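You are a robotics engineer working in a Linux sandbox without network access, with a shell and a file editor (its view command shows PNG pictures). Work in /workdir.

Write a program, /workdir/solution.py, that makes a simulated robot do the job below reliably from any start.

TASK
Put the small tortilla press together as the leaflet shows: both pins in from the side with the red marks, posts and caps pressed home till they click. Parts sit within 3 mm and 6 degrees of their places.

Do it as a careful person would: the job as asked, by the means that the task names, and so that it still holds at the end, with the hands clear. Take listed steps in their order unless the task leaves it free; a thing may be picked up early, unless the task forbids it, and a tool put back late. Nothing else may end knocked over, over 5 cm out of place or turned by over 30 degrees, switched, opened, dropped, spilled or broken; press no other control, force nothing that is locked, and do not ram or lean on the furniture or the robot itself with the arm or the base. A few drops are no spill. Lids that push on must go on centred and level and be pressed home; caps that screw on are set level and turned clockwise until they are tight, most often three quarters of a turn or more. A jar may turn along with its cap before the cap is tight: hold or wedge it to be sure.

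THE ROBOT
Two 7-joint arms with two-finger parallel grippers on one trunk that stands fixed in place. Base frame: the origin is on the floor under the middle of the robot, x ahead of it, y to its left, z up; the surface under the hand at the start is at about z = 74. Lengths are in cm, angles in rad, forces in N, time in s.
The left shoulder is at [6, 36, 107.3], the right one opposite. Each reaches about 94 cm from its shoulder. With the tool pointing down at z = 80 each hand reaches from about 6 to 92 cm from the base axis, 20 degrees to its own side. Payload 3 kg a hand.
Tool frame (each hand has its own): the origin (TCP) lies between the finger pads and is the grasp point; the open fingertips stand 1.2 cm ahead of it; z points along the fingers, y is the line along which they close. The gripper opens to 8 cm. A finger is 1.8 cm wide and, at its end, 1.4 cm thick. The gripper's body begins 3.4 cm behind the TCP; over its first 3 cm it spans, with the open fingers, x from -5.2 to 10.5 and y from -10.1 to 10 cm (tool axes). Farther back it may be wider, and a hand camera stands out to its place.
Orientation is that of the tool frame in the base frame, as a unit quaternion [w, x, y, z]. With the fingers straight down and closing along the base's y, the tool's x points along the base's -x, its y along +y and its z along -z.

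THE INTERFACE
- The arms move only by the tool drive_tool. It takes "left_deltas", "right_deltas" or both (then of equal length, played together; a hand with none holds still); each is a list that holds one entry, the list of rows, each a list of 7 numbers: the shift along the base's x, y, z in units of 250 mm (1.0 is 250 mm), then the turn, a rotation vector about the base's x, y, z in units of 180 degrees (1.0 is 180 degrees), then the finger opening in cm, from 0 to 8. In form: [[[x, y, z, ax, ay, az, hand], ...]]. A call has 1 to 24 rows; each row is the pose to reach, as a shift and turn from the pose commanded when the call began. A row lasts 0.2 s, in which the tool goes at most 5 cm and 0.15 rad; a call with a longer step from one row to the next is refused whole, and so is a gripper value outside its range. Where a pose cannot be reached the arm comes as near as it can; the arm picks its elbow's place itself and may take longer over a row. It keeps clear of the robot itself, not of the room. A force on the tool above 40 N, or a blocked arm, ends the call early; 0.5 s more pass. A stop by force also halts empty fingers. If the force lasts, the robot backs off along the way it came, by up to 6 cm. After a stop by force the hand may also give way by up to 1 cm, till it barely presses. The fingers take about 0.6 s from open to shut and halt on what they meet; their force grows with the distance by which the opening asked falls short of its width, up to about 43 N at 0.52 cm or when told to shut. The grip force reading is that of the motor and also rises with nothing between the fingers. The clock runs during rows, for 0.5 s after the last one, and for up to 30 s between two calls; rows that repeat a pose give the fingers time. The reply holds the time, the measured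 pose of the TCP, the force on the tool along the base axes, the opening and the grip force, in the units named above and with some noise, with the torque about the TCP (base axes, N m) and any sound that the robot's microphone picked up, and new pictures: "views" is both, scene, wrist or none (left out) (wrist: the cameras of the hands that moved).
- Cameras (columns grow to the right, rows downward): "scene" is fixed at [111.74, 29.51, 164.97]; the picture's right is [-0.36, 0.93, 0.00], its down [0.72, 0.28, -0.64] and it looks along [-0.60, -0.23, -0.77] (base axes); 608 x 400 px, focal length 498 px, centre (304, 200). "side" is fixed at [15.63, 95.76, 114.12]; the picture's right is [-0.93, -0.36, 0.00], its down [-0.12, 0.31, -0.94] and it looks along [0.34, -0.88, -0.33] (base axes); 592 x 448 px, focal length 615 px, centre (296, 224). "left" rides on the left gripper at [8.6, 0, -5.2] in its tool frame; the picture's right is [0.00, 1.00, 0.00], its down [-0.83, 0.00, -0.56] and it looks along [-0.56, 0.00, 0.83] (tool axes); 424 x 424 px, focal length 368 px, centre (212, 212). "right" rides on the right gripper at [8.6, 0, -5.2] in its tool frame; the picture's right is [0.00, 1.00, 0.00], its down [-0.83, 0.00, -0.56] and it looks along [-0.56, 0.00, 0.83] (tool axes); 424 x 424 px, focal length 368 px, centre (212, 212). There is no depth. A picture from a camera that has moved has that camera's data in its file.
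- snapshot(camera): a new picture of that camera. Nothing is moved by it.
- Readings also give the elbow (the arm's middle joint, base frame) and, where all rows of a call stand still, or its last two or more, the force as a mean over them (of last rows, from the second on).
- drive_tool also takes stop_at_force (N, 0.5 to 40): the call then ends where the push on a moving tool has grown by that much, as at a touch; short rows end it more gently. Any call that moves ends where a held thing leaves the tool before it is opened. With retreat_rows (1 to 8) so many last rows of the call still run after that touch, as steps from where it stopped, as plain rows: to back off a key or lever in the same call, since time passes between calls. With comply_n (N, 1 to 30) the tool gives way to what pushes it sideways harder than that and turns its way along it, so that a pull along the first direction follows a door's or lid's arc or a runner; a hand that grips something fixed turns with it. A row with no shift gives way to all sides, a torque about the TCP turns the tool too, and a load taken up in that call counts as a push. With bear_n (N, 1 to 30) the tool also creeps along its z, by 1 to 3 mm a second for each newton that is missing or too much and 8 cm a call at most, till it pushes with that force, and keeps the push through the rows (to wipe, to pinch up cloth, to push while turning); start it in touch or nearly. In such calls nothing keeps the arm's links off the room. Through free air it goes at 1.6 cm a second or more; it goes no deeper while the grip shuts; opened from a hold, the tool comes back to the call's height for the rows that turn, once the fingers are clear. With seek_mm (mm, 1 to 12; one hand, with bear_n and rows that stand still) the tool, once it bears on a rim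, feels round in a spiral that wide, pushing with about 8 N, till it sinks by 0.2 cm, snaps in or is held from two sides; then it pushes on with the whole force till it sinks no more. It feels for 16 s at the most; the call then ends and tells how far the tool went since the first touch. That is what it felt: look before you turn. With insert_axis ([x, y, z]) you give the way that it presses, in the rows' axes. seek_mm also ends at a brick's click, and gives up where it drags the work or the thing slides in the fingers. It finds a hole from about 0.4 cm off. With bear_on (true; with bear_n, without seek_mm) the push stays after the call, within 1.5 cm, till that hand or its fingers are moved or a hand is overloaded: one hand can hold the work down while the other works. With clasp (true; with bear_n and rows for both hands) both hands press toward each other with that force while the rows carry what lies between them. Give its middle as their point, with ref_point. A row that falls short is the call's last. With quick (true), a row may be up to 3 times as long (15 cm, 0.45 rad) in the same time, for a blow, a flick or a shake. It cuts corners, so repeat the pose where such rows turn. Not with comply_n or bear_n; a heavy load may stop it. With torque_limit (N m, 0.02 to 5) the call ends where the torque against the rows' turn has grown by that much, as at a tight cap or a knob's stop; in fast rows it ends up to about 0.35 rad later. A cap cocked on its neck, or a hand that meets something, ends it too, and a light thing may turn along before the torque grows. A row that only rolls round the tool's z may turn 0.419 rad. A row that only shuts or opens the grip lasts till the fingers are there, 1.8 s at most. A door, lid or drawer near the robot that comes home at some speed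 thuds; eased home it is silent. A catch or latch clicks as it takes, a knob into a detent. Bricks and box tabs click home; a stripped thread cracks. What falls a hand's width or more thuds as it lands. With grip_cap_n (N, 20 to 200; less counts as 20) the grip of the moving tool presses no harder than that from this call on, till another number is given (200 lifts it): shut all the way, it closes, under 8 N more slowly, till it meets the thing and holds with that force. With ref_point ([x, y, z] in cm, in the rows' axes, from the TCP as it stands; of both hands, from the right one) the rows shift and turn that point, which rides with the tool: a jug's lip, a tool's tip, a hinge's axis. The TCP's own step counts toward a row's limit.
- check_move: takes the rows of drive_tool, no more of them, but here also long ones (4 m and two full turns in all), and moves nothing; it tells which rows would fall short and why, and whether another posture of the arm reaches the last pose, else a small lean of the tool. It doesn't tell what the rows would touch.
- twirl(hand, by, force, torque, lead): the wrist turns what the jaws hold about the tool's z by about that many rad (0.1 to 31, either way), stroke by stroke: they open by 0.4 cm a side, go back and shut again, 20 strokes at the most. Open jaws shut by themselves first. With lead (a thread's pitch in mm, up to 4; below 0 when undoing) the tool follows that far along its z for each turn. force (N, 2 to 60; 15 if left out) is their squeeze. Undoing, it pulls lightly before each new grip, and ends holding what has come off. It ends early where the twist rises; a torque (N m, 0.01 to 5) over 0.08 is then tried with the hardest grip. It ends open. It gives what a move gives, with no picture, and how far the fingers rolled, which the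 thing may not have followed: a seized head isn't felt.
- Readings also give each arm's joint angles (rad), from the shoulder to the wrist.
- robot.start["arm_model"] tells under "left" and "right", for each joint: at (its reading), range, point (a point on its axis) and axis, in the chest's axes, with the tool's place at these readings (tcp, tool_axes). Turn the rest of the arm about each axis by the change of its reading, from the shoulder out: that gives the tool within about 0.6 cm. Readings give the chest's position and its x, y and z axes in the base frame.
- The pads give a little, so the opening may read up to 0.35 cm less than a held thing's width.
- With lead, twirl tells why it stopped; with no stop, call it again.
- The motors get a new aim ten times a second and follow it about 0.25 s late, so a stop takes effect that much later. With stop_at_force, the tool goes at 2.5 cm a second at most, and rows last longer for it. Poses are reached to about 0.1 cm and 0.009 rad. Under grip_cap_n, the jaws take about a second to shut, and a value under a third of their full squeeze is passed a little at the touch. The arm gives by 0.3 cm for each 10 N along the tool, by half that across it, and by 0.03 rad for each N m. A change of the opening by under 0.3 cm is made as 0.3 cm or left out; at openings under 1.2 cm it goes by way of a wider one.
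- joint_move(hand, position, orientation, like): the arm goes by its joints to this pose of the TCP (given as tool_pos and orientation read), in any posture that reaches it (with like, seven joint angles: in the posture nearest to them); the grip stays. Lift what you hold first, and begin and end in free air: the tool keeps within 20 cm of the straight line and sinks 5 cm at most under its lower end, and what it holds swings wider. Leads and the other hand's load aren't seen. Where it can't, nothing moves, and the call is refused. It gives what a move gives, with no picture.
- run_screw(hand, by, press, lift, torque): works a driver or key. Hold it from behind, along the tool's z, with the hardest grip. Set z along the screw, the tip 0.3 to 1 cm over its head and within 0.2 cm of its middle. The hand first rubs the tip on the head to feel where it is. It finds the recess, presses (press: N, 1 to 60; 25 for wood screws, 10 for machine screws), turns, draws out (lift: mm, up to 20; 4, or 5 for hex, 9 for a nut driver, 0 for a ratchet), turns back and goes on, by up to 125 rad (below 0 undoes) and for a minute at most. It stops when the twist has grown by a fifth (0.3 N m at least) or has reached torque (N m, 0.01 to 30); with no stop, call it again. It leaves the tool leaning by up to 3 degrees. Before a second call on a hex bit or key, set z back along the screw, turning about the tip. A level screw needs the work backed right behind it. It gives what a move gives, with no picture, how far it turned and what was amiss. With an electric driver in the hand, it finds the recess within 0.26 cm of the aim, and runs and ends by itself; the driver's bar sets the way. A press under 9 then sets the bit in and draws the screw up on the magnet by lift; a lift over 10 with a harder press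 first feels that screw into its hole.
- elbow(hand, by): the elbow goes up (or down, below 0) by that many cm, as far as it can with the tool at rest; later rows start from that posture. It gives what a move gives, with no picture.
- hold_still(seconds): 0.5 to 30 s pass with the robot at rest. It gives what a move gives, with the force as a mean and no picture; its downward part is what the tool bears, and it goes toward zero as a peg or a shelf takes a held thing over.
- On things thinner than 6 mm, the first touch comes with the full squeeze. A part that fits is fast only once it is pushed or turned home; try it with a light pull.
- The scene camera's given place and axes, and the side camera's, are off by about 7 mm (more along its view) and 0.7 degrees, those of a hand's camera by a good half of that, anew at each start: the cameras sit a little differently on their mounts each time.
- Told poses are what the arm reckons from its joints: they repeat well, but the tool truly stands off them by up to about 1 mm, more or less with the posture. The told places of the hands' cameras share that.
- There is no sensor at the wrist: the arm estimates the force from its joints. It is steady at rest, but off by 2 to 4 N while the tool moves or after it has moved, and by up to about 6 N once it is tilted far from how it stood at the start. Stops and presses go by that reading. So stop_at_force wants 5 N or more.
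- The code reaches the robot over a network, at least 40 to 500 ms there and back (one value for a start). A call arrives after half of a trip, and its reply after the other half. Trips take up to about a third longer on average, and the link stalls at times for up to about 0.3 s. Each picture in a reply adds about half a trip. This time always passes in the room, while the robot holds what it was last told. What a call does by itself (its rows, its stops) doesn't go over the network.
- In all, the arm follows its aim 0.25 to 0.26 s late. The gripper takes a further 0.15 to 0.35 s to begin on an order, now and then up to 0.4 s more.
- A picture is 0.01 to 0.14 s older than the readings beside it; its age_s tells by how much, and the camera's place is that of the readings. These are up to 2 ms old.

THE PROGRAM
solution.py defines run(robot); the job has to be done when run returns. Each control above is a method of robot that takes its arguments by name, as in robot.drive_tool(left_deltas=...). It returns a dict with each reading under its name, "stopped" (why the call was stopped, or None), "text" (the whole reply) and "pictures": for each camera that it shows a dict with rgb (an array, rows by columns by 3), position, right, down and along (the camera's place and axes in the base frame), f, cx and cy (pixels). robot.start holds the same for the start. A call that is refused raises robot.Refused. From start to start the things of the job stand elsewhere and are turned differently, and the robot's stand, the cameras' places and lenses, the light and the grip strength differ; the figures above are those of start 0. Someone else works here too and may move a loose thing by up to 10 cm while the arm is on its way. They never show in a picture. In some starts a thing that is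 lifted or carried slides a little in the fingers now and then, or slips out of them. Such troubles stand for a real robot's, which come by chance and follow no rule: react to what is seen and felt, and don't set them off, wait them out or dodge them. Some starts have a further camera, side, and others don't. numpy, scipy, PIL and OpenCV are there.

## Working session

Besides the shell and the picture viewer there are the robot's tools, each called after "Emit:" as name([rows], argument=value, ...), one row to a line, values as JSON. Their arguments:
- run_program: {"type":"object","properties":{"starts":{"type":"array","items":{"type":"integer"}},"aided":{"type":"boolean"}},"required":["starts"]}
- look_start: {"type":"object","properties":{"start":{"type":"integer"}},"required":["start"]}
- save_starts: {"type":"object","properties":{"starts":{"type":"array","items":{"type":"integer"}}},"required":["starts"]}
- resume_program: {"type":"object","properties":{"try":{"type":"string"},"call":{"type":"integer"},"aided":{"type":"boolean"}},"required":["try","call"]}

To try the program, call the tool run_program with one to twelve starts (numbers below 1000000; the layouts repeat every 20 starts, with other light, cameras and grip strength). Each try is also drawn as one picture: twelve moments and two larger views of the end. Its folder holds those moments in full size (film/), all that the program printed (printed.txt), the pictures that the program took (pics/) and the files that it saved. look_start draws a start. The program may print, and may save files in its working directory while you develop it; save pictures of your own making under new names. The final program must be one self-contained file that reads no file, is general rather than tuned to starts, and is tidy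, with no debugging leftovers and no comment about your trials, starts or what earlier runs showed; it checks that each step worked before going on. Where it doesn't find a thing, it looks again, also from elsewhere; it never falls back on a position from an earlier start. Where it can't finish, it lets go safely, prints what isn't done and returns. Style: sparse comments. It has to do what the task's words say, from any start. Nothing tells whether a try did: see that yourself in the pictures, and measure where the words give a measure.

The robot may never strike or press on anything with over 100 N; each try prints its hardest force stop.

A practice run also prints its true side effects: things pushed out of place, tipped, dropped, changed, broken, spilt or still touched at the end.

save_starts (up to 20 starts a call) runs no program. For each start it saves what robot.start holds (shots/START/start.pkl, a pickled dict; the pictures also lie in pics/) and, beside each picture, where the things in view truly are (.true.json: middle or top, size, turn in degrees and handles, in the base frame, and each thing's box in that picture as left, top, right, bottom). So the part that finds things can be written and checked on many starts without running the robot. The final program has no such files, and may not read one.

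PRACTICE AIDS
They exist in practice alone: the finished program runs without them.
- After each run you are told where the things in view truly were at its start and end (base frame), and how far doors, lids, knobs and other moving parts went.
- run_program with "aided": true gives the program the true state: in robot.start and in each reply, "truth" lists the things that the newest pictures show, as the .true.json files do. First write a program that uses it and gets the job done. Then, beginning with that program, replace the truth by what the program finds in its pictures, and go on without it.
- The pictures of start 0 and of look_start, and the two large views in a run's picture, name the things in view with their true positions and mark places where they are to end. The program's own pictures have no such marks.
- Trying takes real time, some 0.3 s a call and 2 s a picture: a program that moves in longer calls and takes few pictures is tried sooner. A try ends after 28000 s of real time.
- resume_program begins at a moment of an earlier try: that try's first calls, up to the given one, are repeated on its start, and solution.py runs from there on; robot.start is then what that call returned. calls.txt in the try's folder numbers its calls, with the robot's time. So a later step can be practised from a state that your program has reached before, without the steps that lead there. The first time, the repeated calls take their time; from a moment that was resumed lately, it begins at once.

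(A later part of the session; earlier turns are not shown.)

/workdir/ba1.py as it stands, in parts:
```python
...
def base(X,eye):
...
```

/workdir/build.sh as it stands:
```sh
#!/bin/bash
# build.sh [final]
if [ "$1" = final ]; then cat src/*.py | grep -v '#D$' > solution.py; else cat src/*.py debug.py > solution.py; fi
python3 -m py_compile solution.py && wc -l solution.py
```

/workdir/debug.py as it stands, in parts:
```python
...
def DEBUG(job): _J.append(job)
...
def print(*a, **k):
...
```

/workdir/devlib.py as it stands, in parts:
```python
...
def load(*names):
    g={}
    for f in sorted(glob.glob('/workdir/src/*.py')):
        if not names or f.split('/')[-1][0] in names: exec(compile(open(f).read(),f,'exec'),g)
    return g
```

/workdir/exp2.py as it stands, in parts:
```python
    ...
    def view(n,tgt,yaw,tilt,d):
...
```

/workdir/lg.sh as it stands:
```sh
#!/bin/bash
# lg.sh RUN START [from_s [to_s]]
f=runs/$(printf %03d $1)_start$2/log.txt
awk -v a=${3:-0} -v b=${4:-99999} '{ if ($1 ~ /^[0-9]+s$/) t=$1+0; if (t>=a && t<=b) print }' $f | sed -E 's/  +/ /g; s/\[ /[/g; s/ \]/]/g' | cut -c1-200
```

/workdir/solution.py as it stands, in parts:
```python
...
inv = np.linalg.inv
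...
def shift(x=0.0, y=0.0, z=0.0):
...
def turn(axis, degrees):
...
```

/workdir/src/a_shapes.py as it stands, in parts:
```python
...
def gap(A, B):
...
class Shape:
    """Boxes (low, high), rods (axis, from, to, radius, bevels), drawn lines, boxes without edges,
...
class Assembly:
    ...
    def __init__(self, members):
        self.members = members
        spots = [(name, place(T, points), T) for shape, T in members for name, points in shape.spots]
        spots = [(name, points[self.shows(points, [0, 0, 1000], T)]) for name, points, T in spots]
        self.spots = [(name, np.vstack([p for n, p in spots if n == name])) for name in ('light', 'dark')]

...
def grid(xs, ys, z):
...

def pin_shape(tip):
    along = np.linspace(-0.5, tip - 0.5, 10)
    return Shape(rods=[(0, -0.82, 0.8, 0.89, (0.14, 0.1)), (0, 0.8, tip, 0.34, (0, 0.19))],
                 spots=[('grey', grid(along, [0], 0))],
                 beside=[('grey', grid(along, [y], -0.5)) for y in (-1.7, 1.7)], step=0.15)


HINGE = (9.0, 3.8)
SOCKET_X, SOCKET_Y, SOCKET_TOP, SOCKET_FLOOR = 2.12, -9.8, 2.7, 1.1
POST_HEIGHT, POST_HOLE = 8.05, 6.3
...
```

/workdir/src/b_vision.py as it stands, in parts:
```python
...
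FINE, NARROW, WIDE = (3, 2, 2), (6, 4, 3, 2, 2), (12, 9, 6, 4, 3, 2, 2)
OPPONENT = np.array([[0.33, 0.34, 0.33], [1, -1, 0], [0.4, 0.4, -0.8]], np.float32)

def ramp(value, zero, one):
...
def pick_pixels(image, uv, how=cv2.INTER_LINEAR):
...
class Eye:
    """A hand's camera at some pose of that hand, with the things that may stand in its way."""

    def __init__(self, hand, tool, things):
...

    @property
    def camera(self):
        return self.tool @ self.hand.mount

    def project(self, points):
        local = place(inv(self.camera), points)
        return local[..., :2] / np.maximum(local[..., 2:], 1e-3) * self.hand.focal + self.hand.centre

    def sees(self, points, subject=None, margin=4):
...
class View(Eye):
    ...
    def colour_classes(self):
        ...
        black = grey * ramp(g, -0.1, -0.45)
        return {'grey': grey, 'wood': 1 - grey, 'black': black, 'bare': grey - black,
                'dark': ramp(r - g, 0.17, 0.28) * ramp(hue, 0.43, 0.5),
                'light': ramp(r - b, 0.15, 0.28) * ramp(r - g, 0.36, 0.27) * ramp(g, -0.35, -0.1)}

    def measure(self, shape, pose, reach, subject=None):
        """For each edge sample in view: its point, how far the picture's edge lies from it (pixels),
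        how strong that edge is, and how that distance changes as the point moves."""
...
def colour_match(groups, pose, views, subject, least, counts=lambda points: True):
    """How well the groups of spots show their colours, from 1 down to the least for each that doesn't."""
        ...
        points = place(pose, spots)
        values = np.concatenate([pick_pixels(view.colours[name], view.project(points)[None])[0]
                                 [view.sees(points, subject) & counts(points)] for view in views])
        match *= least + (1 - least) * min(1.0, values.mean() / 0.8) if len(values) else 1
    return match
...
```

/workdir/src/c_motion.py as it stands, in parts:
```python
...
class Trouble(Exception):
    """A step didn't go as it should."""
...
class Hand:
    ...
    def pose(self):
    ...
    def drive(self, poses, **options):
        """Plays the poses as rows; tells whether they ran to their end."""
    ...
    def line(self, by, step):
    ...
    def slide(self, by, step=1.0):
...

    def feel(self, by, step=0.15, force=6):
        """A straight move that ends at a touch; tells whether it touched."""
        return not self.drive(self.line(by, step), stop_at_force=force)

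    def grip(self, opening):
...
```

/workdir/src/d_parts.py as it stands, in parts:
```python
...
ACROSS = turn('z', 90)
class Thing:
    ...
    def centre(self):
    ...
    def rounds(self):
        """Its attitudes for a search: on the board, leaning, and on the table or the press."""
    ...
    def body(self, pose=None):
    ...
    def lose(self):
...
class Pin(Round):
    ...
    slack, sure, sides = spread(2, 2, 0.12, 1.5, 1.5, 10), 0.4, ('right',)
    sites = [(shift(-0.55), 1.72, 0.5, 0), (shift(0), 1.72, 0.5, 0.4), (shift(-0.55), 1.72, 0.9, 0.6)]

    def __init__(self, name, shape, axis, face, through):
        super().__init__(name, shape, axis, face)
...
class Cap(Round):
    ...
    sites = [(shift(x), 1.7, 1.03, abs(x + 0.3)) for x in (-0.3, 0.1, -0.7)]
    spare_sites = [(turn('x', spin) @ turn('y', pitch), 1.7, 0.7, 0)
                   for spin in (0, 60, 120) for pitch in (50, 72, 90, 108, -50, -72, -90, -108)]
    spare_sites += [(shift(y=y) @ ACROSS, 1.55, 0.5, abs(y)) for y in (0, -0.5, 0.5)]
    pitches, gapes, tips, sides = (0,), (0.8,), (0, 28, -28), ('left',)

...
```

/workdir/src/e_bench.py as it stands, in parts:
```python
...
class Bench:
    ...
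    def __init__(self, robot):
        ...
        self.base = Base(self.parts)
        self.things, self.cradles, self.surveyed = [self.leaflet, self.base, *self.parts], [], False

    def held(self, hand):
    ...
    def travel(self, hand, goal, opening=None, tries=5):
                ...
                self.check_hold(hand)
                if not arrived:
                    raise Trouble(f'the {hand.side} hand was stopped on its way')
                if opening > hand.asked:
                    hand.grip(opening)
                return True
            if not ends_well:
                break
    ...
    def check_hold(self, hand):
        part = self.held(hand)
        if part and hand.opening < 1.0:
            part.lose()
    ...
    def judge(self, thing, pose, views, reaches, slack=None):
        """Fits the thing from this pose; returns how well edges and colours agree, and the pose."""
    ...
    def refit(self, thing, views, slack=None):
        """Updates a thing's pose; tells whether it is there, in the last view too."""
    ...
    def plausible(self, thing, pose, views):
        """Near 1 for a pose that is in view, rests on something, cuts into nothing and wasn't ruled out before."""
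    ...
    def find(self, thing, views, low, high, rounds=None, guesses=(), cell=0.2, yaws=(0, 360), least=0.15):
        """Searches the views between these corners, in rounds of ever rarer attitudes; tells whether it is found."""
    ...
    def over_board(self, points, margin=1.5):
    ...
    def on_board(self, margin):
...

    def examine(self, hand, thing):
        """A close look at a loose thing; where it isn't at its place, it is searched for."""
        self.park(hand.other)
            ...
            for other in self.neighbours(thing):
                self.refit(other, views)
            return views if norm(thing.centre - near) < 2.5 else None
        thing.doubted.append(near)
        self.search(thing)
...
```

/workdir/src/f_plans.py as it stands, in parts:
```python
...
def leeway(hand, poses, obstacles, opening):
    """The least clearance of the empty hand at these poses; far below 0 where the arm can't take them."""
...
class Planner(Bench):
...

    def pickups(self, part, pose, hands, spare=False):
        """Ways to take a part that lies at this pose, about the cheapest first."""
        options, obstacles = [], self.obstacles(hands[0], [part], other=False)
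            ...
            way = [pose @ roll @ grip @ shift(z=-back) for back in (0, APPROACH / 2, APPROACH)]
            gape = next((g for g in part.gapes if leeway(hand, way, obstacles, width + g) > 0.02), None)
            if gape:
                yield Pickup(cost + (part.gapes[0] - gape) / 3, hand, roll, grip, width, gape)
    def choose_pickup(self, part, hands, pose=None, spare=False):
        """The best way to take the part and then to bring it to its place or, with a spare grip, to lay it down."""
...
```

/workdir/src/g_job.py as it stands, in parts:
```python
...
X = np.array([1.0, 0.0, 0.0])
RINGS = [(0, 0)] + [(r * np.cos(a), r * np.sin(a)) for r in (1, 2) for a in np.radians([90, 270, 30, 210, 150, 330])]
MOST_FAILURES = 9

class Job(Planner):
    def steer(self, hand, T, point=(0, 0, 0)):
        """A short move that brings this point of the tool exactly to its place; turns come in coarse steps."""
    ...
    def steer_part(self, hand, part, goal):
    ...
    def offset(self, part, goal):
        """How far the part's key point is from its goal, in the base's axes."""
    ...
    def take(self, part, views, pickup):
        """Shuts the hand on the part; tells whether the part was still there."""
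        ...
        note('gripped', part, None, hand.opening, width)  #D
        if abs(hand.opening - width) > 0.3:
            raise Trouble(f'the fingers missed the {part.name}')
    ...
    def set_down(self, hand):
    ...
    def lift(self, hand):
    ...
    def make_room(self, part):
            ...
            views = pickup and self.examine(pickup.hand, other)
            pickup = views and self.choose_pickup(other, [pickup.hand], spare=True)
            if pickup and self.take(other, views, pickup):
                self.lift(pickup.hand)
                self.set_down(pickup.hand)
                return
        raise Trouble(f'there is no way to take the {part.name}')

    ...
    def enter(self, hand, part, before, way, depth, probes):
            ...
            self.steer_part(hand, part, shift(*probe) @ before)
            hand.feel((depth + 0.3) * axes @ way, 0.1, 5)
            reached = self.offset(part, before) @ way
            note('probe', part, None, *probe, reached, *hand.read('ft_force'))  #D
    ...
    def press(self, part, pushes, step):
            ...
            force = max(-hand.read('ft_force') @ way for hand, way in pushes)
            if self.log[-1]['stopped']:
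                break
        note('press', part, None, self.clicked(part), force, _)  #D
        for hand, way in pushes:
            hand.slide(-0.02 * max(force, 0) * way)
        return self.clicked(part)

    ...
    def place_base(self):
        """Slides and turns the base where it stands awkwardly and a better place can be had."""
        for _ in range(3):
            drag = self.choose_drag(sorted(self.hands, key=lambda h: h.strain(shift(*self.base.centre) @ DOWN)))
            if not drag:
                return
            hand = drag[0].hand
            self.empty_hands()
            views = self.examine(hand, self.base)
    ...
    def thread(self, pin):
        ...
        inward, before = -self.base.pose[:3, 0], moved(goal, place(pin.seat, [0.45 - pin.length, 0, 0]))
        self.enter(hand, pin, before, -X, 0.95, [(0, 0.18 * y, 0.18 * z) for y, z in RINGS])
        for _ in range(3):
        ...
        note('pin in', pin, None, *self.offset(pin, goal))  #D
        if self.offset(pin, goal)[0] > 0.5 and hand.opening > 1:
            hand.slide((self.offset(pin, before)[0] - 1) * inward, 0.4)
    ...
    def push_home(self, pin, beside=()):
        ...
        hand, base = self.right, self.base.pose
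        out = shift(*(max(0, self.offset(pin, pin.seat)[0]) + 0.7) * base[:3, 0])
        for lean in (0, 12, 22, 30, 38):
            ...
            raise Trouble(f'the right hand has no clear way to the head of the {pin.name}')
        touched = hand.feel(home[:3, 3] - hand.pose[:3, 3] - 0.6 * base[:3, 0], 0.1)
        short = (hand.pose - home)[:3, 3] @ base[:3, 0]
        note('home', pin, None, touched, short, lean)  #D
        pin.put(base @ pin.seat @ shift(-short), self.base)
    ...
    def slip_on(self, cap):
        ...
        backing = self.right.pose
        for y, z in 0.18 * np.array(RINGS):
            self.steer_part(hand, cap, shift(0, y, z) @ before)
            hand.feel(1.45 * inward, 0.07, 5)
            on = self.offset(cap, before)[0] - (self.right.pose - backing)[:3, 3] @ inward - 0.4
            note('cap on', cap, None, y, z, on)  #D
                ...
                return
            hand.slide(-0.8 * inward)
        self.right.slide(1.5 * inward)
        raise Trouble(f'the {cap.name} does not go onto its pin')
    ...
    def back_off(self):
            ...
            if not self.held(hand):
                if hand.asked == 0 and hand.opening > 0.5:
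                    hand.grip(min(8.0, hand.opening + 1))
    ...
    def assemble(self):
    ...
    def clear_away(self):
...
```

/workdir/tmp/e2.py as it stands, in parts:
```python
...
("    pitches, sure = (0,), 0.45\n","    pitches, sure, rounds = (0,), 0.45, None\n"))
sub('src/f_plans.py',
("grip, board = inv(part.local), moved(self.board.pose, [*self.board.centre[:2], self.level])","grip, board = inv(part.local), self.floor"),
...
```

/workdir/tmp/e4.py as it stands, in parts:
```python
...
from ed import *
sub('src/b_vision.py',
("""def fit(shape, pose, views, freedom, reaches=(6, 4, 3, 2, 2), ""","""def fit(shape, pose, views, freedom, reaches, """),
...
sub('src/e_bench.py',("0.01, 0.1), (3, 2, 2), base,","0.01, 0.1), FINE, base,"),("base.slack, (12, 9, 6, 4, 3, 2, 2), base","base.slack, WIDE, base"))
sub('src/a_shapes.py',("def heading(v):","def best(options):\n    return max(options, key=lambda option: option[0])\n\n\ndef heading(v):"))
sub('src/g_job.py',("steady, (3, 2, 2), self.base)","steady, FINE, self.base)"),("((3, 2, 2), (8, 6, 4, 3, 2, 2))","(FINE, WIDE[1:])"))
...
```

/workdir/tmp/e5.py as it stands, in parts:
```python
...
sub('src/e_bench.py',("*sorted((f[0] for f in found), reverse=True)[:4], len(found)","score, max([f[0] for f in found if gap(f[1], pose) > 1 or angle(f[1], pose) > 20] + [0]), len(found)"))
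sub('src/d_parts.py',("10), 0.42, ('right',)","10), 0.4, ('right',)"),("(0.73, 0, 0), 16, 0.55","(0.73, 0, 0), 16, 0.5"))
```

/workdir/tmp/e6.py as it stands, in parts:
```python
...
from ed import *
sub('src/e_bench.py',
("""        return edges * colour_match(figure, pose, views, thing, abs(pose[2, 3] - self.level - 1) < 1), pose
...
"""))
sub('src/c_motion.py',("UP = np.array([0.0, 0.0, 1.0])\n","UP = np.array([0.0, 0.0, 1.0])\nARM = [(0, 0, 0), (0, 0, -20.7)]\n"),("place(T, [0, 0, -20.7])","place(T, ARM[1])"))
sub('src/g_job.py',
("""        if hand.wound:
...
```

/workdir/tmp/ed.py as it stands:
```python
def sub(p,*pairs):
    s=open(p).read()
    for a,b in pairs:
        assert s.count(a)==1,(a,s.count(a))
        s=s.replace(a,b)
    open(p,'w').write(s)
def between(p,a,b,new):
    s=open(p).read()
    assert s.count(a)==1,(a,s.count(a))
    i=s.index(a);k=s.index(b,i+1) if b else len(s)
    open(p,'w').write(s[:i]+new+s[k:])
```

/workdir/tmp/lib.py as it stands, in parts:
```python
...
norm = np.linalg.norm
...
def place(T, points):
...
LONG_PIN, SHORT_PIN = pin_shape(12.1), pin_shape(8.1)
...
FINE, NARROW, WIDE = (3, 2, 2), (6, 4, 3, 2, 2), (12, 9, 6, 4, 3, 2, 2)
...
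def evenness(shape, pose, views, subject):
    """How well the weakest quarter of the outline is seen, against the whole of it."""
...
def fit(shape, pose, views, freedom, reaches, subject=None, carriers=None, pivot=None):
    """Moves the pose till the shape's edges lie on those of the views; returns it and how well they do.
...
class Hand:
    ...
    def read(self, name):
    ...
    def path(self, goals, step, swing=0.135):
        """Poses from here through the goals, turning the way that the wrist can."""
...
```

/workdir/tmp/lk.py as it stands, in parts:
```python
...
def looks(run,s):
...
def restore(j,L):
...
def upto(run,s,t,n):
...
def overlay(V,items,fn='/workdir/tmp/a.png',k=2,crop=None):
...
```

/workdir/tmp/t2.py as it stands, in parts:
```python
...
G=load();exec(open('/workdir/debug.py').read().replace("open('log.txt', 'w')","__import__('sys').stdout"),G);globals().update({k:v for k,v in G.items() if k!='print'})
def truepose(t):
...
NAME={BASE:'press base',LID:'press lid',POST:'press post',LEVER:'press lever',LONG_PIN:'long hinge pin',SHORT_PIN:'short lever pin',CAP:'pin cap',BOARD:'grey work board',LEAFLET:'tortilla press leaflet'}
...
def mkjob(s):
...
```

```bash
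cd /workdir; ./lg.sh 24 11 | grep -B9 -A4 Trouble | cut -c1-190; echo;  ./lg.sh 24 5 | grep -B12 -A4 'Trouble.*clear' | cut -c1-190 | uniq -c -w 40; ./lg.sh 24 5 | grep -A12 'Trouble.*slipp' | cut -c1-150;  ./lg.sh 24 7 | grep -B2 -A12 'Trouble.*slipp' | cut -c1-150
```

```text
449s gripped long pin 1.70 1.72 
 check left fall short: row 5 (row 5: the arm would meet the other arm; short by 5.6 cm and 0.017 rad; no clear posture reaches the last pose 
 check left fall short: row 5 (row 5: the arm would meet the other arm; short by 5.2 cm and 0.035 rad; another posture of the arm reaches the 
 check left fall short: row 5 (row 5: the arm would meet the other arm; short by 5.2 cm and 0.035 rad; another posture of the arm reaches the 
 check left fall short: row 5, 6 (row 5: the arm would meet the other arm; short by 6.7 cm and 0.052 rad; another posture of the arm reaches t
 check left fall short: row 5, 6 (row 5: the arm would meet the other arm; short by 6.5 cm and 0.052 rad; another posture of the arm reaches t
 check left fall short: row 6, 7 (row 6: the arm would meet the other arm; short by 4.8 cm and 0.035 rad; another posture of the arm reaches t
 check left fall short: row 6, 7 (row 6: the arm would meet the other arm; short by 8.0 cm and 0.07 rad; another posture of the arm reaches th
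 ! 468s left [36.6 -2.76 92.28] ['short by 12.6']
>> Trouble: the left hand was stopped on its way.
476s unwind left [0.03 -0.49 -0.55 2.61 -0.29 0.98 -0.3] 
 check left fall short: row 5 (row 5: the arm would meet the other arm; short by 5.6 cm and 0.017 rad; no clear posture reaches the last pose 
 check left fall short: row 5 (row 5: the arm would meet the other arm; short by 5.0 cm and 0.035 rad; another posture of the arm reaches the 
 check left fall short: row 5 (row 5: the arm would meet the other arm; short by 5.0 cm and 0.035 rad; another posture of the arm reaches the 

      1  check left fall short: row 1, 2, 3 (row 1: the arm would meet the other arm; short by 11.5 cm and 0.0 rad; another posture of the arm reaches
      1  check left fall short: row 1, 2, 3, 4 (row 1: the arm would meet the other arm; short by 11.5 cm and 0.0 rad; another posture of the arm reac
      2  check left fall short: row 1, 2, 3, 4, 5 (row 1: the arm would meet the other arm; short by 4.5 cm and 0.0 rad; another posture of the arm re
      1  check left fall short: row 1, 2 (row 1: the arm would meet the other arm; short by 13.7 cm and 0.0 rad; another posture of the arm reaches th
      7  check left fall short: row 1, 2, 3, 4, 5 (row 1: the arm would meet the other arm; short by 9.7 cm and 0.0 rad; another posture of the arm re
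      1 >> Trouble: the left hand has no clear way.
      2  check left fall short: row 1 (row 1: the arm would meet the other arm; short by 3.5 cm and 0.0 rad; another posture of the arm reaches the la
      2  check left fall short: row 1, 2 (row 1: the arm would meet the other arm; short by 0.5 cm and 0.0 rad; another posture of the arm reaches the
>> Trouble: the lid slipped out of the left hand.
334s study lid 2 24 0.03 0.03 0.07 
334s find lid @[52.48 36.99 77.35] 135 0.85 0.49 16 ERR [0.05 0.16 0.17] tilt 0
347s study lid 2 63 0.01 0.02 0.02 
347s find lid @[52.45 36.88 77.24] 135 0.74 0.44 15 ERR [0.03 0.06 0.06] tilt 0
347s take lid left 0.79 0.27 3.00 1.80 
358s refit lid @[52.44 36.87 77.22] 135 0.63 0.65 ERR [0.02 0.05 0.04] tilt 0
364s gripped lid 2.99 3.00 
390s study lid 2 2 0.02 0.03 0.02 
393s see base @[43.08 2.52 77.91] -89 0.60 0.63 0.06 ERR [-0.02 0.02 0.01] tilt 0
393s held lid @[45.35 2.65 82.9] -88 0.66 2 [0.06 0.06 -0.03 | -0.1 -0.2 -0.6] ERR [-0.02 -0.05 0.02] tilt 0
393s goal lid [0.00 -0.10 2.80 | 0.0 0.0 0.0] 
398s probe lid 0 0 0 1.30 -0.30 -0.40 -1.80 
659s gripped short pin 1.68 1.72 
 ! 662s right [36.13 -7.22 82.66] ['stopped in row 5 (right hand): the held thing left the tool; the commanded pose is now the measured one']
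>> Trouble: the short pin slipped out of the right hand.
680s study short pin 2 27 0.04 0.04 0.09 
680s find short pin @[29.11 4.23 75.9] -2 0.60 0.38 27 ERR [0.11 -0.09 0.43] tilt 90
693s study short pin 2 67 0.02 0.02 0.02 
693s find short pin @[29.05 4.3 75.63] -1 0.52 0.27 23 ERR [0.05 -0.01 0.13] tilt 90
693s take short pin right 0.90 0.07 1.72 1.80 
704s refit short pin @[29.01 4.34 75.61] -1 0.52 0.61 ERR [0.01 0.02 0.11] tilt 90
709s gripped short pin 1.65 1.72 
728s study short pin 2 1 0.06 0.06 0.08 
731s see base @[41.2 12.42 77.92] -89 0.71 0.72 0.03 ERR [0. 0.02 0.02] tilt 0
731s refit lever @[43.98 12.51 82.51] -89 0.90 0.88 ERR [-0.02 0.01 -0.09] tilt 0
731s checked lever -0.01 -0.03 -0.06 2.04 
731s held short pin @[32.31 3.02 82.56] 91 0.62 2 [-0.01 0.00 0.04 | -0.0 -0.0 -0.2] ERR [0. 0.02 0.06] tilt 90
```

```bash
cd /workdir; ./lg.sh 24 5 | awk '/check /{n++;next} {if(n)print "  (" n " checks)"; n=0; print}' | grep -B9 -A16 'Trouble.*clear' | cut -c1-150;  ./lg.sh 24 5 | grep -B34 'Trouble.*clear' | head -8 | cut -c1-200
```

```text
798s gripped short pin's cap 1.67 1.70 
814s study short pin's cap 2 4 0.05 0.07 0.06 
818s see base @[43.14 2.52 77.95] -89 0.63 0.64 0.02 ERR [0.04 -0.08 0.05] tilt 0
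818s held short pin's cap @[34.04 8.68 83.6] -89 0.59 54 [-0.02 0.05 0.05 | -0.0 -2.3 -0.1] ERR [0.04 0.08 -0.] tilt 93
818s goal short pin's cap [-4.23 -9.80 7.40 | 0.0 0.0 0.0] 
828s home short pin True 0.00 22 
834s cap on short pin's cap 0.00 0.00 0.82 
 ! 837s left [33.98 6.64 85.78] ['short by 1.5']
  (22 checks)
>> Trouble: the left hand has no clear way.
  (5 checks)
 ! 841s left [33.98 6.64 85.78] ['short by 3.0']
858s study short pin's cap 2 70 0.02 0.02 0.03 
858s find short pin's cap @[34.03 6.63 82.53] -89 0.62 0.08 23 ERR [0.03 0.13 0.03] tilt 91
858s face short pin's cap 0 -0.19 
858s see base @[43.1 2.61 77.93] -89 0.54 0.55 0.02 ERR [0. 0.01 0.03] tilt 0
871s home short pin True 0.10 12 
884s press short pin's cap True 17.92 5 
890s head short pin's cap [5.77 -9.69 8.18] 
>> The press is together.
781s face short pin's cap 0 -0.20 
781s take short pin's cap left 0.40 3.25 1.70 0.80 
788s refit short pin's cap @[42.44 21.66 76.42] -90 0.60 0.62 ERR [-0.06 0.06 0.02] tilt 90
796s cap touch short pin's cap True 0.99 0.19 
798s gripped short pin's cap 1.67 1.70 
814s study short pin's cap 2 4 0.05 0.07 0.06 
818s see base @[43.14 2.52 77.95] -89 0.63 0.64 0.02 ERR [0.04 -0.08 0.05] tilt 0
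818s held short pin's cap @[34.04 8.68 83.6] -89 0.59 54 [-0.02 0.05 0.05 | -0.0 -2.3 -0.1] ERR [0.04 0.08 -0.] tilt 93
```

```bash
cd /workdir; ./build.sh; cd tmp; cat > v.py <<'E'
from lk import *
Ls=looks(24,9);j=mkjob(9);V=[restore(j,L) for L in Ls[:4]]
restore(j,[L for L in Ls if L['reply']['time']>80][0]);j.log.extend(L['reply'] for L in Ls[:4])
T=j.pins[0].pose
for t in j.pins+j.caps: t.lose()
tr=[t for t in Ls[2]['reply']['truth'] if t['name']=='long hinge pin'][0]
s,P=j.judge(j.pins[0],truepose(tr),V,NARROW)
for X in (T,P):
    print(fit(LONG_PIN,X,V,j.pins[0].slack,(),j.pins[0])[1],evenness(LONG_PIN,X,V,j.pins[0]),j.judge(j.pins[0],X,V,NARROW)[0],j.plausible(j.pins[0],X,V))
ims=[]
for v,X in ((V[0],T),(V[1],T),(V[2],P),(V[3],P)):
    overlay([v],[(j.pins[0],X)],k=4,crop=(place(X,(5,0,0)),210));ims.append(cv2.imread('a.png'))
j,V,Ls=upto(24,9,636,2);j.pins[1].lose()
s,P=j.judge(j.pins[0],truepose(tr),V,NARROW);print(s,evenness(LONG_PIN,P,V,j.pins[0]))
b=[]
for v in V:
    overlay([v],[(j.pins[0],P)],k=3,crop=(place(P,(5,0,0)),420));b.append(cv2.imread('a.png')[170:670])
cv2.imwrite('a.png',np.vstack([np.hstack(ims),np.hstack(b)]))
E
python3 v.py
```

```text
1847 solution.py
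0.5437362306555763 0.4556970898217685 0.5431517250088684 1.0
0.5144037243073462 0.49290904599776714 0.5126957736157642 1.0
0.5281485880987409 0.3672007649352702
```

View /workdir/tmp/a.png

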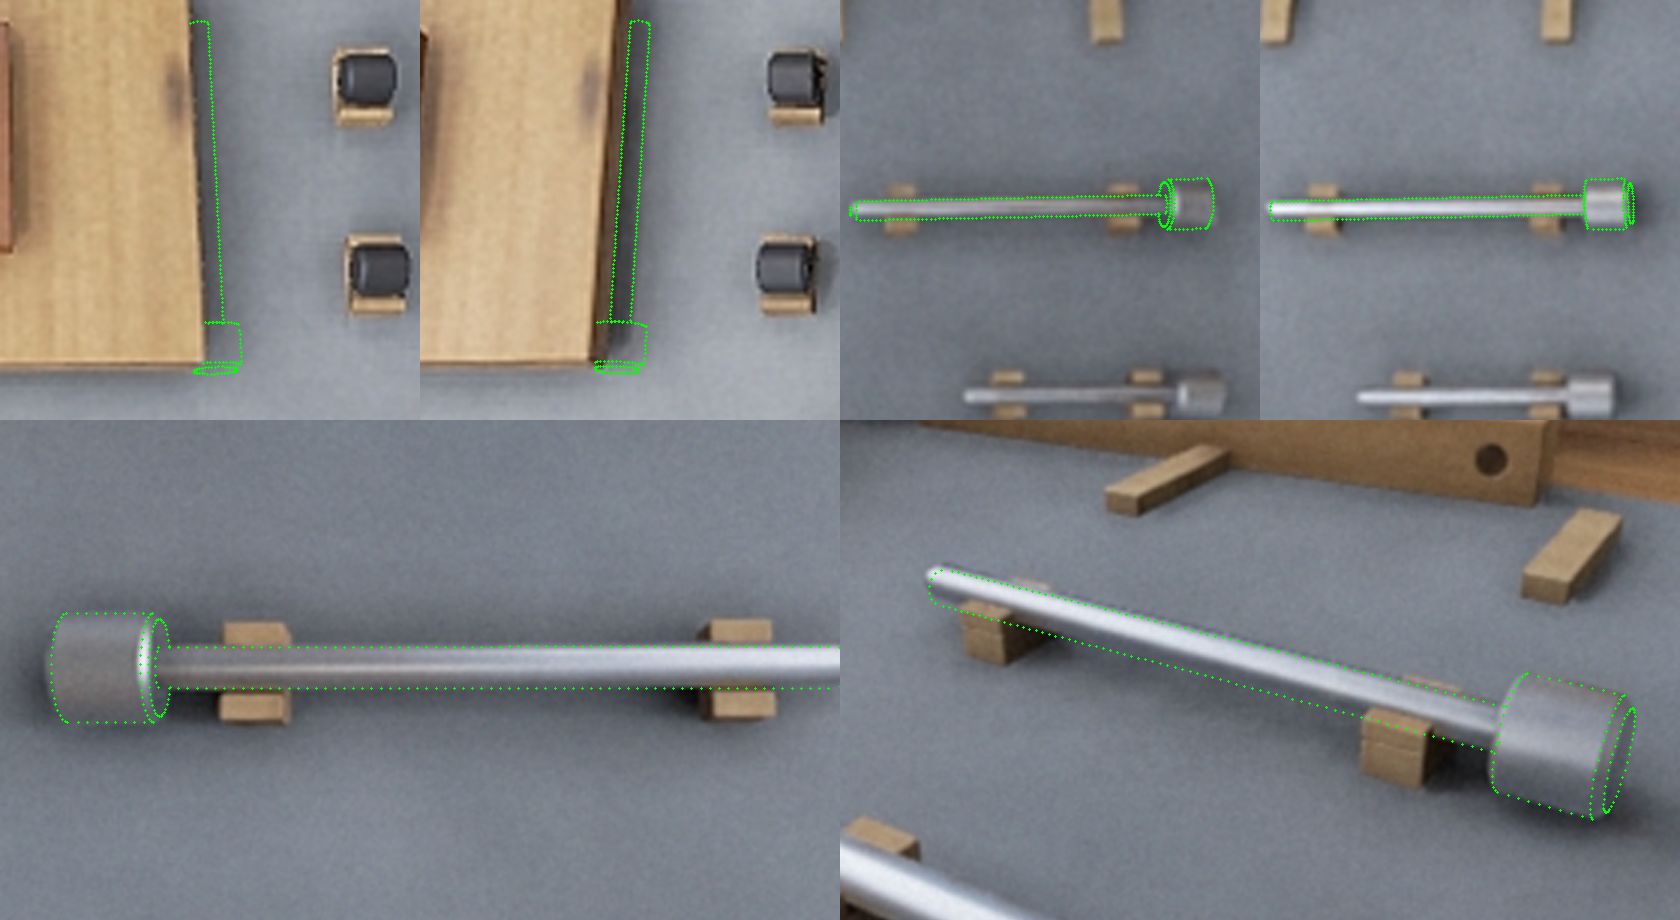

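```bash
cd /workdir; cat > tmp/e.py <<'E'
import sys; sys.path.insert(0,'/workdir/tmp')
from ed import *
S='/workdir/src/'
between(S+'a_shapes.py',"def pin_shape(tip):","HINGE = ",'''def pin_shape(tip):
    along = np.linspace(-0.5, tip - 0.5, 10)
    shaft = [('shiny', grid(xs, [0], 0.1)) for xs in np.split(np.linspace(1.5, tip - 0.4, 15), 3)]
    return Shape(rods=[(0, -0.82, 0.8, 0.89, (0.14, 0.1)), (0, 0.8, tip, 0.34, (0, 0.19))],
                 spots=[('grey', grid(along, [0], 0)), *shaft, ('dull', grid(np.linspace(1, 3, 5) + tip, [0], 0.1))],
                 beside=[('grey', grid(along, [y], -0.5)) for y in (-1.7, 1.7)], step=0.15)


''')
sub(S+'b_vision.py',
("""        return {'grey': grey, 'wood': 1 - grey, 'black': black, 'bare': grey - black,
""","""        ridge = cv2.morphologyEx(g, cv2.MORPH_TOPHAT, cv2.getStructuringElement(cv2.MORPH_ELLIPSE, (21, 21)))
        shine = 0.75 * cv2.dilate(grey * ramp(ridge, 0.06, 0.16), np.ones((3, 3)))
        return {'grey': grey, 'wood': 1 - grey, 'black': black, 'bare': grey - black,
                'shiny': 0.25 + shine, 'dull': 1 - shine,
"""))
sub(S+'a_shapes.py',("""        self.spots = [(name, np.vstack([p for n, p in spots if n == name])) for name in ('light', 'dark')]""","""        self.spots = [(name, np.vstack([p for n, p in spots if n == name])) for name in ('light', 'dark')]"""))
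E
python3 tmp/e.py && ./build.sh; cd tmp; cat > t3.py <<'E'
from lk import *
import glob,re
LAST=[];G['note']=lambda w,t,p,*v: LAST.append((p,v))
def shares(j,pin,P,V): return [round(colour_match([g],P,V,pin,.1),2) for g in pin.shape.spots]
for d in sys.argv[1:]:
  run,s=map(int,d.split('/'))
  Ls=looks(run,s);j=mkjob(s%20);V=[restore(j,L) for L in Ls[:4]]
  restore(j,[L for L in Ls if L['reply']['time']>80][0]);j.log.extend(L['reply'] for L in Ls[:4])
  for t in j.pins+j.caps: t.lose()
  out=[]
  for t in j.pins:
    j.find(t,V,*j.on_board(9));p,v=LAST[-1]
    tr=[x for L in Ls[:4] for x in L['reply']['truth'] if x['name']==NAME[t.shape]][0]
    out.append(f"{gap(p,truepose(tr)):.1f} {v[0]:.2f}/{v[1]:.2f} {shares(j,t,p,V)}")
  print(d,' | '.join(out).replace('np.float32','').replace('np.float64','').replace('(','').replace(')',''))
E
python3 t3.py 22/1 22/3 22/12 23/3 23/7 23/15 23/19 23/11 24/9 24/4 24/5 24/6 24/8
```

```text
1851 solution.py
22/1 0.3 0.47/0.37 [1.0, 1.0, 1.0, 1.0, 1.0] | 0.4 0.40/0.30 [1.0, 1.0, 1.0, 1.0, 1.0]
22/3 0.3 0.46/0.30 [1.0, 1.0, 1.0, 1.0, 1.0] | 0.2 0.45/0.26 [1.0, 1.0, 1.0, 1.0, 1.0]
22/12 0.2 0.39/0.29 [1.0, 1.0, 1.0, 1.0, 1.0] | 0.4 0.42/0.27 [1.0, 1.0, 1.0, 1.0, 1.0]
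23/3 0.3 0.49/0.33 [1.0, 1.0, 1.0, 1.0, 1.0] | 0.3 0.42/0.27 [1.0, 1.0, 1.0, 1.0, 1.0]
23/7 0.2 0.50/0.36 [1.0, 1.0, 1.0, 1.0, 1.0] | 0.3 0.40/0.27 [1.0, 1.0, 1.0, 1.0, 1.0]
23/15 0.3 0.46/0.36 [1.0, 1.0, 1.0, 1.0, 1.0] | 0.4 0.48/0.29 [1.0, 1.0, 1.0, 1.0, 1.0]
23/19 0.3 0.41/0.33 [1.0, 1.0, 1.0, 1.0, 1.0] | 0.3 0.41/0.23 [1.0, 1.0, 1.0, 1.0, 1.0]
23/11 0.1 0.46/0.37 [1.0, 1.0, 1.0, 1.0, 1.0] | 0.1 0.51/0.34 [1.0, 1.0, 1.0, 1.0, 1.0]
24/9 0.2 0.47/0.34 [1.0, 1.0, 1.0, 1.0, 1.0] | 0.3 0.39/0.29 [1.0, 1.0, 1.0, 1.0, 1.0]
24/4 0.2 0.44/0.33 [1.0, 1.0, 1.0, 1.0, 1.0] | 0.6 0.37/0.29 [1.0, 1.0, 1.0, 1.0, 1.0]
24/5 0.1 0.52/0.37 [1.0, 1.0, 1.0, 1.0, 1.0] | 0.2 0.44/0.34 [1.0, 1.0, 1.0, 1.0, 1.0]
24/6 0.3 0.45/0.33 [1.0, 1.0, 1.0, 1.0, 1.0] | 0.5 0.42/0.27 [1.0, 1.0, 1.0, 1.0, 1.0]
24/8 0.3 0.39/0.30 [1.0, 1.0, 1.0, 1.0, 1.0] | 0.3 0.46/0.35 [1.0, 1.0, 1.0, 1.0, 1.0]
```

```bash
cd /workdir/tmp; cat > t4.py <<'E'
from lk import *
import glob,re
LAST=[];G['note']=lambda w,t,p,*v: LAST.append((p,v))
def shares(j,pin,P,V): return ' '.join('%.1f'%colour_match([g],P,V,pin,.1) for g in pin.shape.spots)
for d in sys.argv[1:]:
  run,s=map(int,d.split('/'));out=[]
  log=open(f'/workdir/runs/{run:03d}_start{s}/log.txt').read()
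  for tm,name in re.findall(r'(\d+)s study (long pin|short pin) +2.*\n.*s find ',log):
    j,V,Ls=upto(run,s,int(tm)+1,2)
    pin=j.pins[name=='short pin'];other=j.pins[name!='short pin']
    tr=[x for L in Ls for x in L['reply']['truth'] if x['name']==NAME[pin.shape]]
    if not tr: continue
    if other.carrier is None: other.lose()
    pin.lose();c=np.array(tr[0]['centre']);pin.doubted=[]
    j.find(pin,V,c-11,c+11,pin.rounds[:1]);p,v=LAST[-1]
    e=norm(place(p,(pin.length/2-.4,0,0))-c)
    q,_=fit(other.shape,p,V,other.slack,NARROW,pin)
    out.append(f"{tm}{name[0]} e{e:.1f} {v[0]:.2f} [{shares(j,pin,p,V)}] wrong {j.judge(other,p,V,NARROW)[0]/j.judge(pin,p,V,NARROW)[0] if pin.lose() is None else 0:.2f}")
  print(d,' | '.join(out[:5]))
E
python3 t4.py 22/1 22/12 23/3 23/15 23/19 24/7 24/9 24/4 24/5 24/6 24/8 24/11
```

```text
22/1 398l e0.1 0.52 [1.0 1.0 1.0 1.0 1.0] wrong 0.36 | 658s e0.1 0.56 [1.0 1.0 1.0 1.0 1.0] wrong 0.30
22/12 397l e0.0 0.66 [1.0 1.0 1.0 1.0 1.0] wrong 0.34 | 1009s e0.0 0.65 [1.0 1.0 1.0 1.0 1.0] wrong 0.31
23/3 474l e0.1 0.69 [1.0 1.0 1.0 1.0 1.0] wrong 0.32 | 736s e0.1 0.46 [1.0 0.8 0.9 1.0 1.0] wrong 0.33
23/15 389l e0.0 0.75 [1.0 1.0 1.0 1.0 1.0] wrong 0.35 | 670s e0.0 0.60 [1.0 0.8 1.0 1.0 1.0] wrong 0.33
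23/19 408l e0.1 0.74 [1.0 1.0 1.0 1.0 1.0] wrong 0.34 | 439l e0.0 0.74 [1.0 1.0 1.0 1.0 1.0] wrong 0.34 | 798l e3.4 0.01 [1.0 0.6 0.4 0.4 1.0] wrong 0.59
24/7 371l e0.2 0.47 [1.0 1.0 1.0 1.0 1.0] wrong 0.36 | 632s e0.1 0.45 [1.0 1.0 1.0 1.0 1.0] wrong 0.30 | 680s e0.5 0.60 [1.0 1.0 1.0 1.0 1.0] wrong 0.34 | 693s e0.1 0.52 [1.0 1.0 1.0 1.0 1.0] wrong 0.36Traceback (most recent call last):
  File "/workdir/tmp/t4.py", line 18, in <module>
    out.append(f"{tm}{name[0]} e{e:.1f} {v[0]:.2f} [{shares(j,pin,p,V)}] wrong {j.judge(other,p,V,NARROW)[0]/j.judge(pin,p,V,NARROW)[0] if pin.lose() is None else 0:.2f}")
                                                                                ~~~~~~~~~~~~~~~~~~~~~~~~~~~~^~~~~~~~~~~~~~~~~~~~~~~~~~~
ZeroDivisionError: float division by zero
```

```bash
cd /workdir; cat > tmp/e.py <<'E'
import sys; sys.path.insert(0,'/workdir/tmp')
from ed import *
S='/workdir/src/'
sub(S+'b_vision.py',("values.mean() / 0.8) if len(values) else 1","values.mean() / 0.8) if len(values) > 2 else 1"),
("""        values = np.concatenate([pick_pixels(view.colours[name], view.project(points)[None])[0]
                                 [view.sees(points, subject) & counts(points)] for view in views])
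""","""        values = np.concatenate([v.colour(name, points)[v.sees(points, subject) & counts(points)] for v in views])
"""),
("""    def measure(self, shape, pose, reach, subject=None):
""","""    def colour(self, name, points):
        return pick_pixels(self.colours[name], self.project(points)[None])[0]

    def measure(self, shape, pose, reach, subject=None):
"""))
sub(S+'d_parts.py',
("""    sites = [(shift(-0.55), 1.72, 0.5, 0), (shift(0), 1.72, 0.5, 0.4), (shift(-0.55), 1.72, 0.9, 0.6)]
""","""    sites = [(shift(-0.55), 1.72, 0.5, 0), (shift(0), 1.72, 0.5, 0.4), (shift(-0.55), 1.72, 0.9, 0.6)]
    spare_sites = [(shift(x), 0.68, back, back + x / 5) for x in (2, 3.3, 4.6, 6) for back in (0.7, 0.95)]
"""),
("""    spare_sites += [(shift(y=y) @ ACROSS, 1.55, 0.5, abs(y)) for y in (0, -0.5, 0.5)]
""","""    spare_sites += [(shift(y=y) @ ACROSS, 1.6, back, abs(y) + back - 0.5) for y in (0, -0.5, 0.5) for back in (0.5, 1.5)]
"""),
("""    spare_sites = [(turn('x', spin) @ turn('y', pitch), 1.7, 0.7, 0)
                   for spin in (0, 60, 120) for pitch in (50, 72, 90, 108, -50, -72, -90, -108)]
""","""    spare_sites = [(turn('x', spin) @ turn('y', side * pitch), 1.7, back, back - 0.7) for spin in (0, 60, 120)
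                   for pitch in (50, 72, 90, 108) for side in (1, -1) for back in (0.7, 1.5)]
"""))
sub(S+'c_motion.py',
("""    @property
    def wound(self):
""","""    @property
    def empty(self):
        return self.opening < 0.25

    @property
    def wound(self):
"""),
("""    def feel(self, by, step=0.15, force=6):
        \"\"\"A straight move that ends at a touch; tells whether it touched.\"\"\"
        return not self.drive(self.line(by, step), stop_at_force=force)
""","""    def feel(self, by, step=0.15, force=6, nudges=1):
        \"\"\"A straight move that ends at a touch, or at so many of them; tells whether it did.\"\"\"
        way = by / (norm(by) + 1e-9)
        end = self.pose[:3, 3] @ way + norm(by)
        lines = (self.line((end - self.pose[:3, 3] @ way) * way, step) for _ in range(nudges))
        return not any(self.drive(poses, stop_at_force=force) for poses in lines)
"""))
sub(S+'e_bench.py',
("""        self.things, self.cradles, self.surveyed = [self.leaflet, self.base, *self.parts], [], False
""","""        self.things, self.surveyed = [self.leaflet, self.base, *self.parts], False
        self.cradles, self.clutter = [], np.zeros((0, 3))
"""),
("        if part and hand.opening < 1.0:","        if part and hand.empty:"),
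("""                if not arrived:
                    raise Trouble(f'the {hand.side} hand was stopped on its way')
                if opening > hand.asked:
                    hand.grip(opening)
                return True
""","""                if self.log[-1]['stopped']:
                    raise Trouble(f'the {hand.side} hand was stopped on its way')
                if arrived and opening > hand.asked:
                    hand.grip(opening)
                return arrived
"""),
("""                self.refit(other, views)
""","""                self.refit(other, views)
            self.spot_clutter(thing, views)
"""),
("""    def examine(self, hand, thing):
""","""    def spot_clutter(self, thing, views):
        \"\"\"Notes the points round the thing where every view shows one of the board's low wooden rests.\"\"\"
        steps = np.linspace(-1, 1, 100) * (thing.radius + 4)
        points = np.vstack([grid(steps, steps, z) for z in (0.4, 0.75)]) + [*thing.centre[:2], self.level]
        seen = np.array([view.sees(points) for view in views])
        wood = np.array([view.colour('wood', points) > 0.6 for view in views])
        self.clutter = points[self.over_board(points) & seen.any(0) & (wood | ~seen).all(0)]

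    def examine(self, hand, thing):
"""))
sub(S+'f_plans.py',
("""            gape = next((g for g in part.gapes if leeway(hand, way, obstacles, width + g) > 0.02), None)
""","""            gapes = (gape for gape in part.gapes if not self.cluttered(way[0], width, gape))
            gape = next((gape for gape in gapes if leeway(hand, way, obstacles, width + gape) > 0.02), None)
"""),
("""    def pickups(self, part, pose, hands, spare=False):
""","""    def cluttered(self, T, width, gape):
        \"\"\"Whether a wooden rest is in the way of fingers that shut at this pose.\"\"\"
        x, y, z = place(inv(T), self.clutter).T
        sweep = (abs(y) > width / 2 + 0.2) & (abs(y) < (width + gape) / 2 + 1.45)
        return (sweep & (abs(x) < 1) & (z < 1.25 + min(self.whim, 0.25))).sum() > 1

    def pickups(self, part, pose, hands, spare=False):
"""))
sub(S+'g_job.py',
("""RINGS = [(0, 0)] + [(r * np.cos(a), r * np.sin(a)) for r in (1, 2) for a in np.radians([90, 270, 30, 210, 150, 330])]
""","""# Where to feel for an opening: a point, and three rings round it.
RINGS = [(0, 0)] + [(r * np.cos(a), r * np.sin(a)) for r, start in ((1, 90), (1.73, 0), (2.1, 90))
                    for a in np.radians(start + np.array([0, 180, 120, 300, 60, 240]))]
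"""),
("        if abs(hand.opening - width) > 0.3:","        if not -0.4 < hand.opening - width < 0.3:"),
("""            pickup = views and self.choose_pickup(other, [pickup.hand], spare=True)
            if pickup and self.take(other, views, pickup):
                self.lift(pickup.hand)
                self.set_down(pickup.hand)
                return
""","""            if pickup:
                pickup = views and self.choose_pickup(other, [pickup.hand], spare=True)
                if pickup and self.take(other, views, pickup):
                    self.lift(pickup.hand)
                    self.set_down(pickup.hand)
                return
"""),
("            hand.feel((depth + 0.3) * axes @ way, 0.1, 5)\n","            hand.feel((depth + 0.3) * axes @ way, 0.1, 5, 2 if isinstance(part, Pin) else 1)\n"),
("[(0, 0.18 * y, 0.18 * z) for y, z in RINGS]","[(0, 0.17 * y, 0.17 * z) for y, z in RINGS]"),
("""        for _ in range(3):
            if self.offset(pin, goal)[0] > 0.25 and hand.opening > 1:
                hand.feel(self.offset(pin, goal)[0] * inward, 0.15, 7)
""","""        for _ in range(3):
            if self.offset(pin, goal)[0] > 0.25 and not hand.empty:
                hand.feel(self.offset(pin, goal)[0] * inward, 0.15, 7)
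"""),
("> 0.5 and hand.opening > 1:","> 0.5 and not hand.empty:"),
("[0]) + 0.7) * base[:3, 0])","[0]) + 2) * base[:3, 0])"),
("""        touched = hand.feel(home[:3, 3] - hand.pose[:3, 3] - 0.6 * base[:3, 0], 0.1)
        short = (hand.pose - home)[:3, 3] @ base[:3, 0]
""","""        for _ in range(3):
            touched = hand.feel(home[:3, 3] - hand.pose[:3, 3] - 0.6 * base[:3, 0], 0.12)
            short = (hand.pose - home)[:3, 3] @ base[:3, 0]
            if short < 0.3:
                break
"""),
("""        for y, z in 0.18 * np.array(RINGS):
            self.steer_part(hand, cap, shift(0, y, z) @ before)
            hand.feel(1.45 * inward, 0.07, 5)
""","""        for y, z in 0.15 * np.array(RINGS):
            self.steer_part(hand, cap, shift(0, y, z) @ before)
            hand.feel(1.45 * inward, 0.07, 5, 2)
"""),
("""            hand.slide(-0.8 * inward)
""","""            hand.slide(-(self.offset(cap, before)[0] + 0.1) * inward)
            if gap(self.right.pose, backing) > 0.2:
                self.steer(self.right, backing)
"""),
("if hand.asked == 0 and hand.opening > 0.5:","if hand.asked == 0 and not hand.empty:"))
E
python3 tmp/e.py && ./build.sh; cat > resume.py <<'E'
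"resume.py RUN START TIME [python to run on job first]: dev build that goes on from the last look before TIME"
import sys,pickle,base64,subprocess,zlib,re
run,s,t=map(int,sys.argv[1:4]);Ls=[]
with open(f'runs/{run:03d}_start{s}/looks.pkl','rb') as f:
    while True:
        try: Ls.append(pickle.load(f))
        except EOFError: break
L=[L for L in Ls if L['reply']['time']<=t+.5][-1];tm=L['reply']['time']
call=[l.split()[0] for l in open(f'runs/{run:03d}_start{s}/calls.txt') if l.split()[0].isdigit() and abs(float(l.split()[1])-tm)<.35 and 'drive' in l][-1]
st=pickle.load(open(f'shots/{s%20}/start.pkl','rb'))
st['pictures']={k:{a:b for a,b in Ls[0 if k=='left' else 2]['reply']['pictures'][k].items() if a!='rgb'} for k in ('left','right')}
first=[x for x in Ls if x['reply']['time']>80][0]
blob=base64.b64encode(zlib.compress(pickle.dumps((st,L['state'],L['level'],L['mounts'],first['state'])))).decode()
subprocess.run('./build.sh')
open('solution.py','a').write(f'''
import base64,zlib
def run(robot):
    st,state,level,mounts,first=pickle.loads(zlib.decompress(base64.b64decode("{blob}")))
    class P:
        start=st
        def __getattr__(s,k): return getattr(robot,k)
    job=j=Job(P());DEBUG(j);j.log.append({{'text':'','stopped':None,**robot.start}});j.level=level;j.surveyed=True
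    for h,m in zip(j.hands,mounts): h.mount=m
    by={{t.name:t for t in j.things+[j.board]}};by.update(left=j.left,right=j.right)
    for S in (first,state):
        for n,lost,local,c in S: by[n].lost,by[n].local,by[n].carrier=lost,local,by.get(c)
        if S is first: j.cradles=[p.body() for p in (j.lever,*j.pins,*j.caps) if p.known]
    for h in j.hands: h.asked=0.0 if j.held(h) or h.opening<.2 else min(8.0,h.opening)
    {sys.argv[4] if len(sys.argv)>4 else 'pass'}
    job.assemble();job.clear_away();print('missing',[p.name for p in job.missing])
''')
print('try',f'{run:03d}_start{s}','call',call,'time',tm)
E
python3 resume.py 24 8 778; cd tmp; cat > v.py <<'E'
from lk import *
import time
f=G['_fmt'];ims=[]
for run,s,t,k in ((24,8,778,6),(24,9,748,3),(24,9,635,3),(24,6,578,4),(24,6,952,5),(24,5,781,7)):
  j,V,Ls=upto(run,s,t+1,2);p=j.parts[k]
  if (s,t)==(9,635) or (s,t)==(9,748): j.pins[1].lose()
  j.spot_clutter(p,V);t0=time.time()
  for spare in (False,True):
    q=j.choose_pickup(p,j.hands,spare=spare);print(s,p.name,len(j.clutter),spare,q and (round(q.cost,2),q.hand.side,f(q.roll),f(q.grip),q.gape),round(time.time()-t0,1))
  im=V[0].rgb[...,::-1].astype(np.uint8).copy()
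  for u in V[0].project(j.clutter): cv2.circle(im,tuple(int(x) for x in u),0,(0,255,0),-1)
  ims.append(im[::-1,::-1])
cv2.imwrite('a.png',np.vstack([np.hstack(ims[:3]),np.hstack(ims[3:])]))
E
python3 v.py
```

```text
1886 solution.py
1886 solution.py
try 024_start8 call 395 time 777.9
8 short pin 413 False None 0.1
8 short pin 413 True (np.float64(1.15), 'right', '[0.00 0.00 0.00 | 0.0 0.0 0.0]', '[2.00 0.00 0.70 | 0.0 180.0 0.0]', 1.8) 0.2
9 long pin 915 False None 0.2
9 long pin 915 True (np.float64(1.14), 'right', '[0.00 0.00 0.00 | 0.0 0.0 0.0]', '[2.00 0.00 0.70 | 0.0 180.0 0.0]', 1.8) 0.3
9 long pin 961 False (np.float64(0.91), 'right', '[0.00 0.00 0.00 | 0.0 0.0 0.0]', '[-0.55 0.00 0.50 | 0.0 180.0 0.0]', 1.8) 0.2
9 long pin 961 True (np.float64(0.02), 'right', '[0.00 0.00 0.00 | 0.0 0.0 0.0]', '[-0.55 0.00 0.50 | 0.0 180.0 0.0]', 1.8) 0.3
6 long pin's cap 544 False (np.float64(1.22), 'left', '[0.00 0.00 0.00 | 0.0 0.0 0.0]', '[-0.30 0.00 1.03 | 0.0 180.0 0.0]', 0.8) 0.1
6 long pin's cap 544 True (np.float64(0.02), 'left', '[0.00 0.00 0.00 | 0.0 0.0 0.0]', '[-0.30 0.00 1.03 | 0.0 180.0 0.0]', 0.8) 0.1
6 lever 486 False (np.float64(0.58), 'right', '[0.00 0.00 0.00 | 0.0 0.0 0.0]', '[0.00 11.30 0.45 | 127.3 127.3 -0.0]', 1.8) 0.2
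6 lever 486 True (np.float64(0.01), 'right', '[0.00 0.00 0.00 | 0.0 0.0 0.0]', '[0.00 11.30 0.45 | 127.3 127.3 -0.0]', 1.8) 0.5
5 short pin's cap 509 False None 0.0
5 short pin's cap 509 True (np.float64(1.01), 'left', '[0.00 0.00 0.00 | 0.0 0.0 0.0]', '[-0.00 -0.00 1.50 | -127.3 127.3 0.0]', 0.8) 0.1
```

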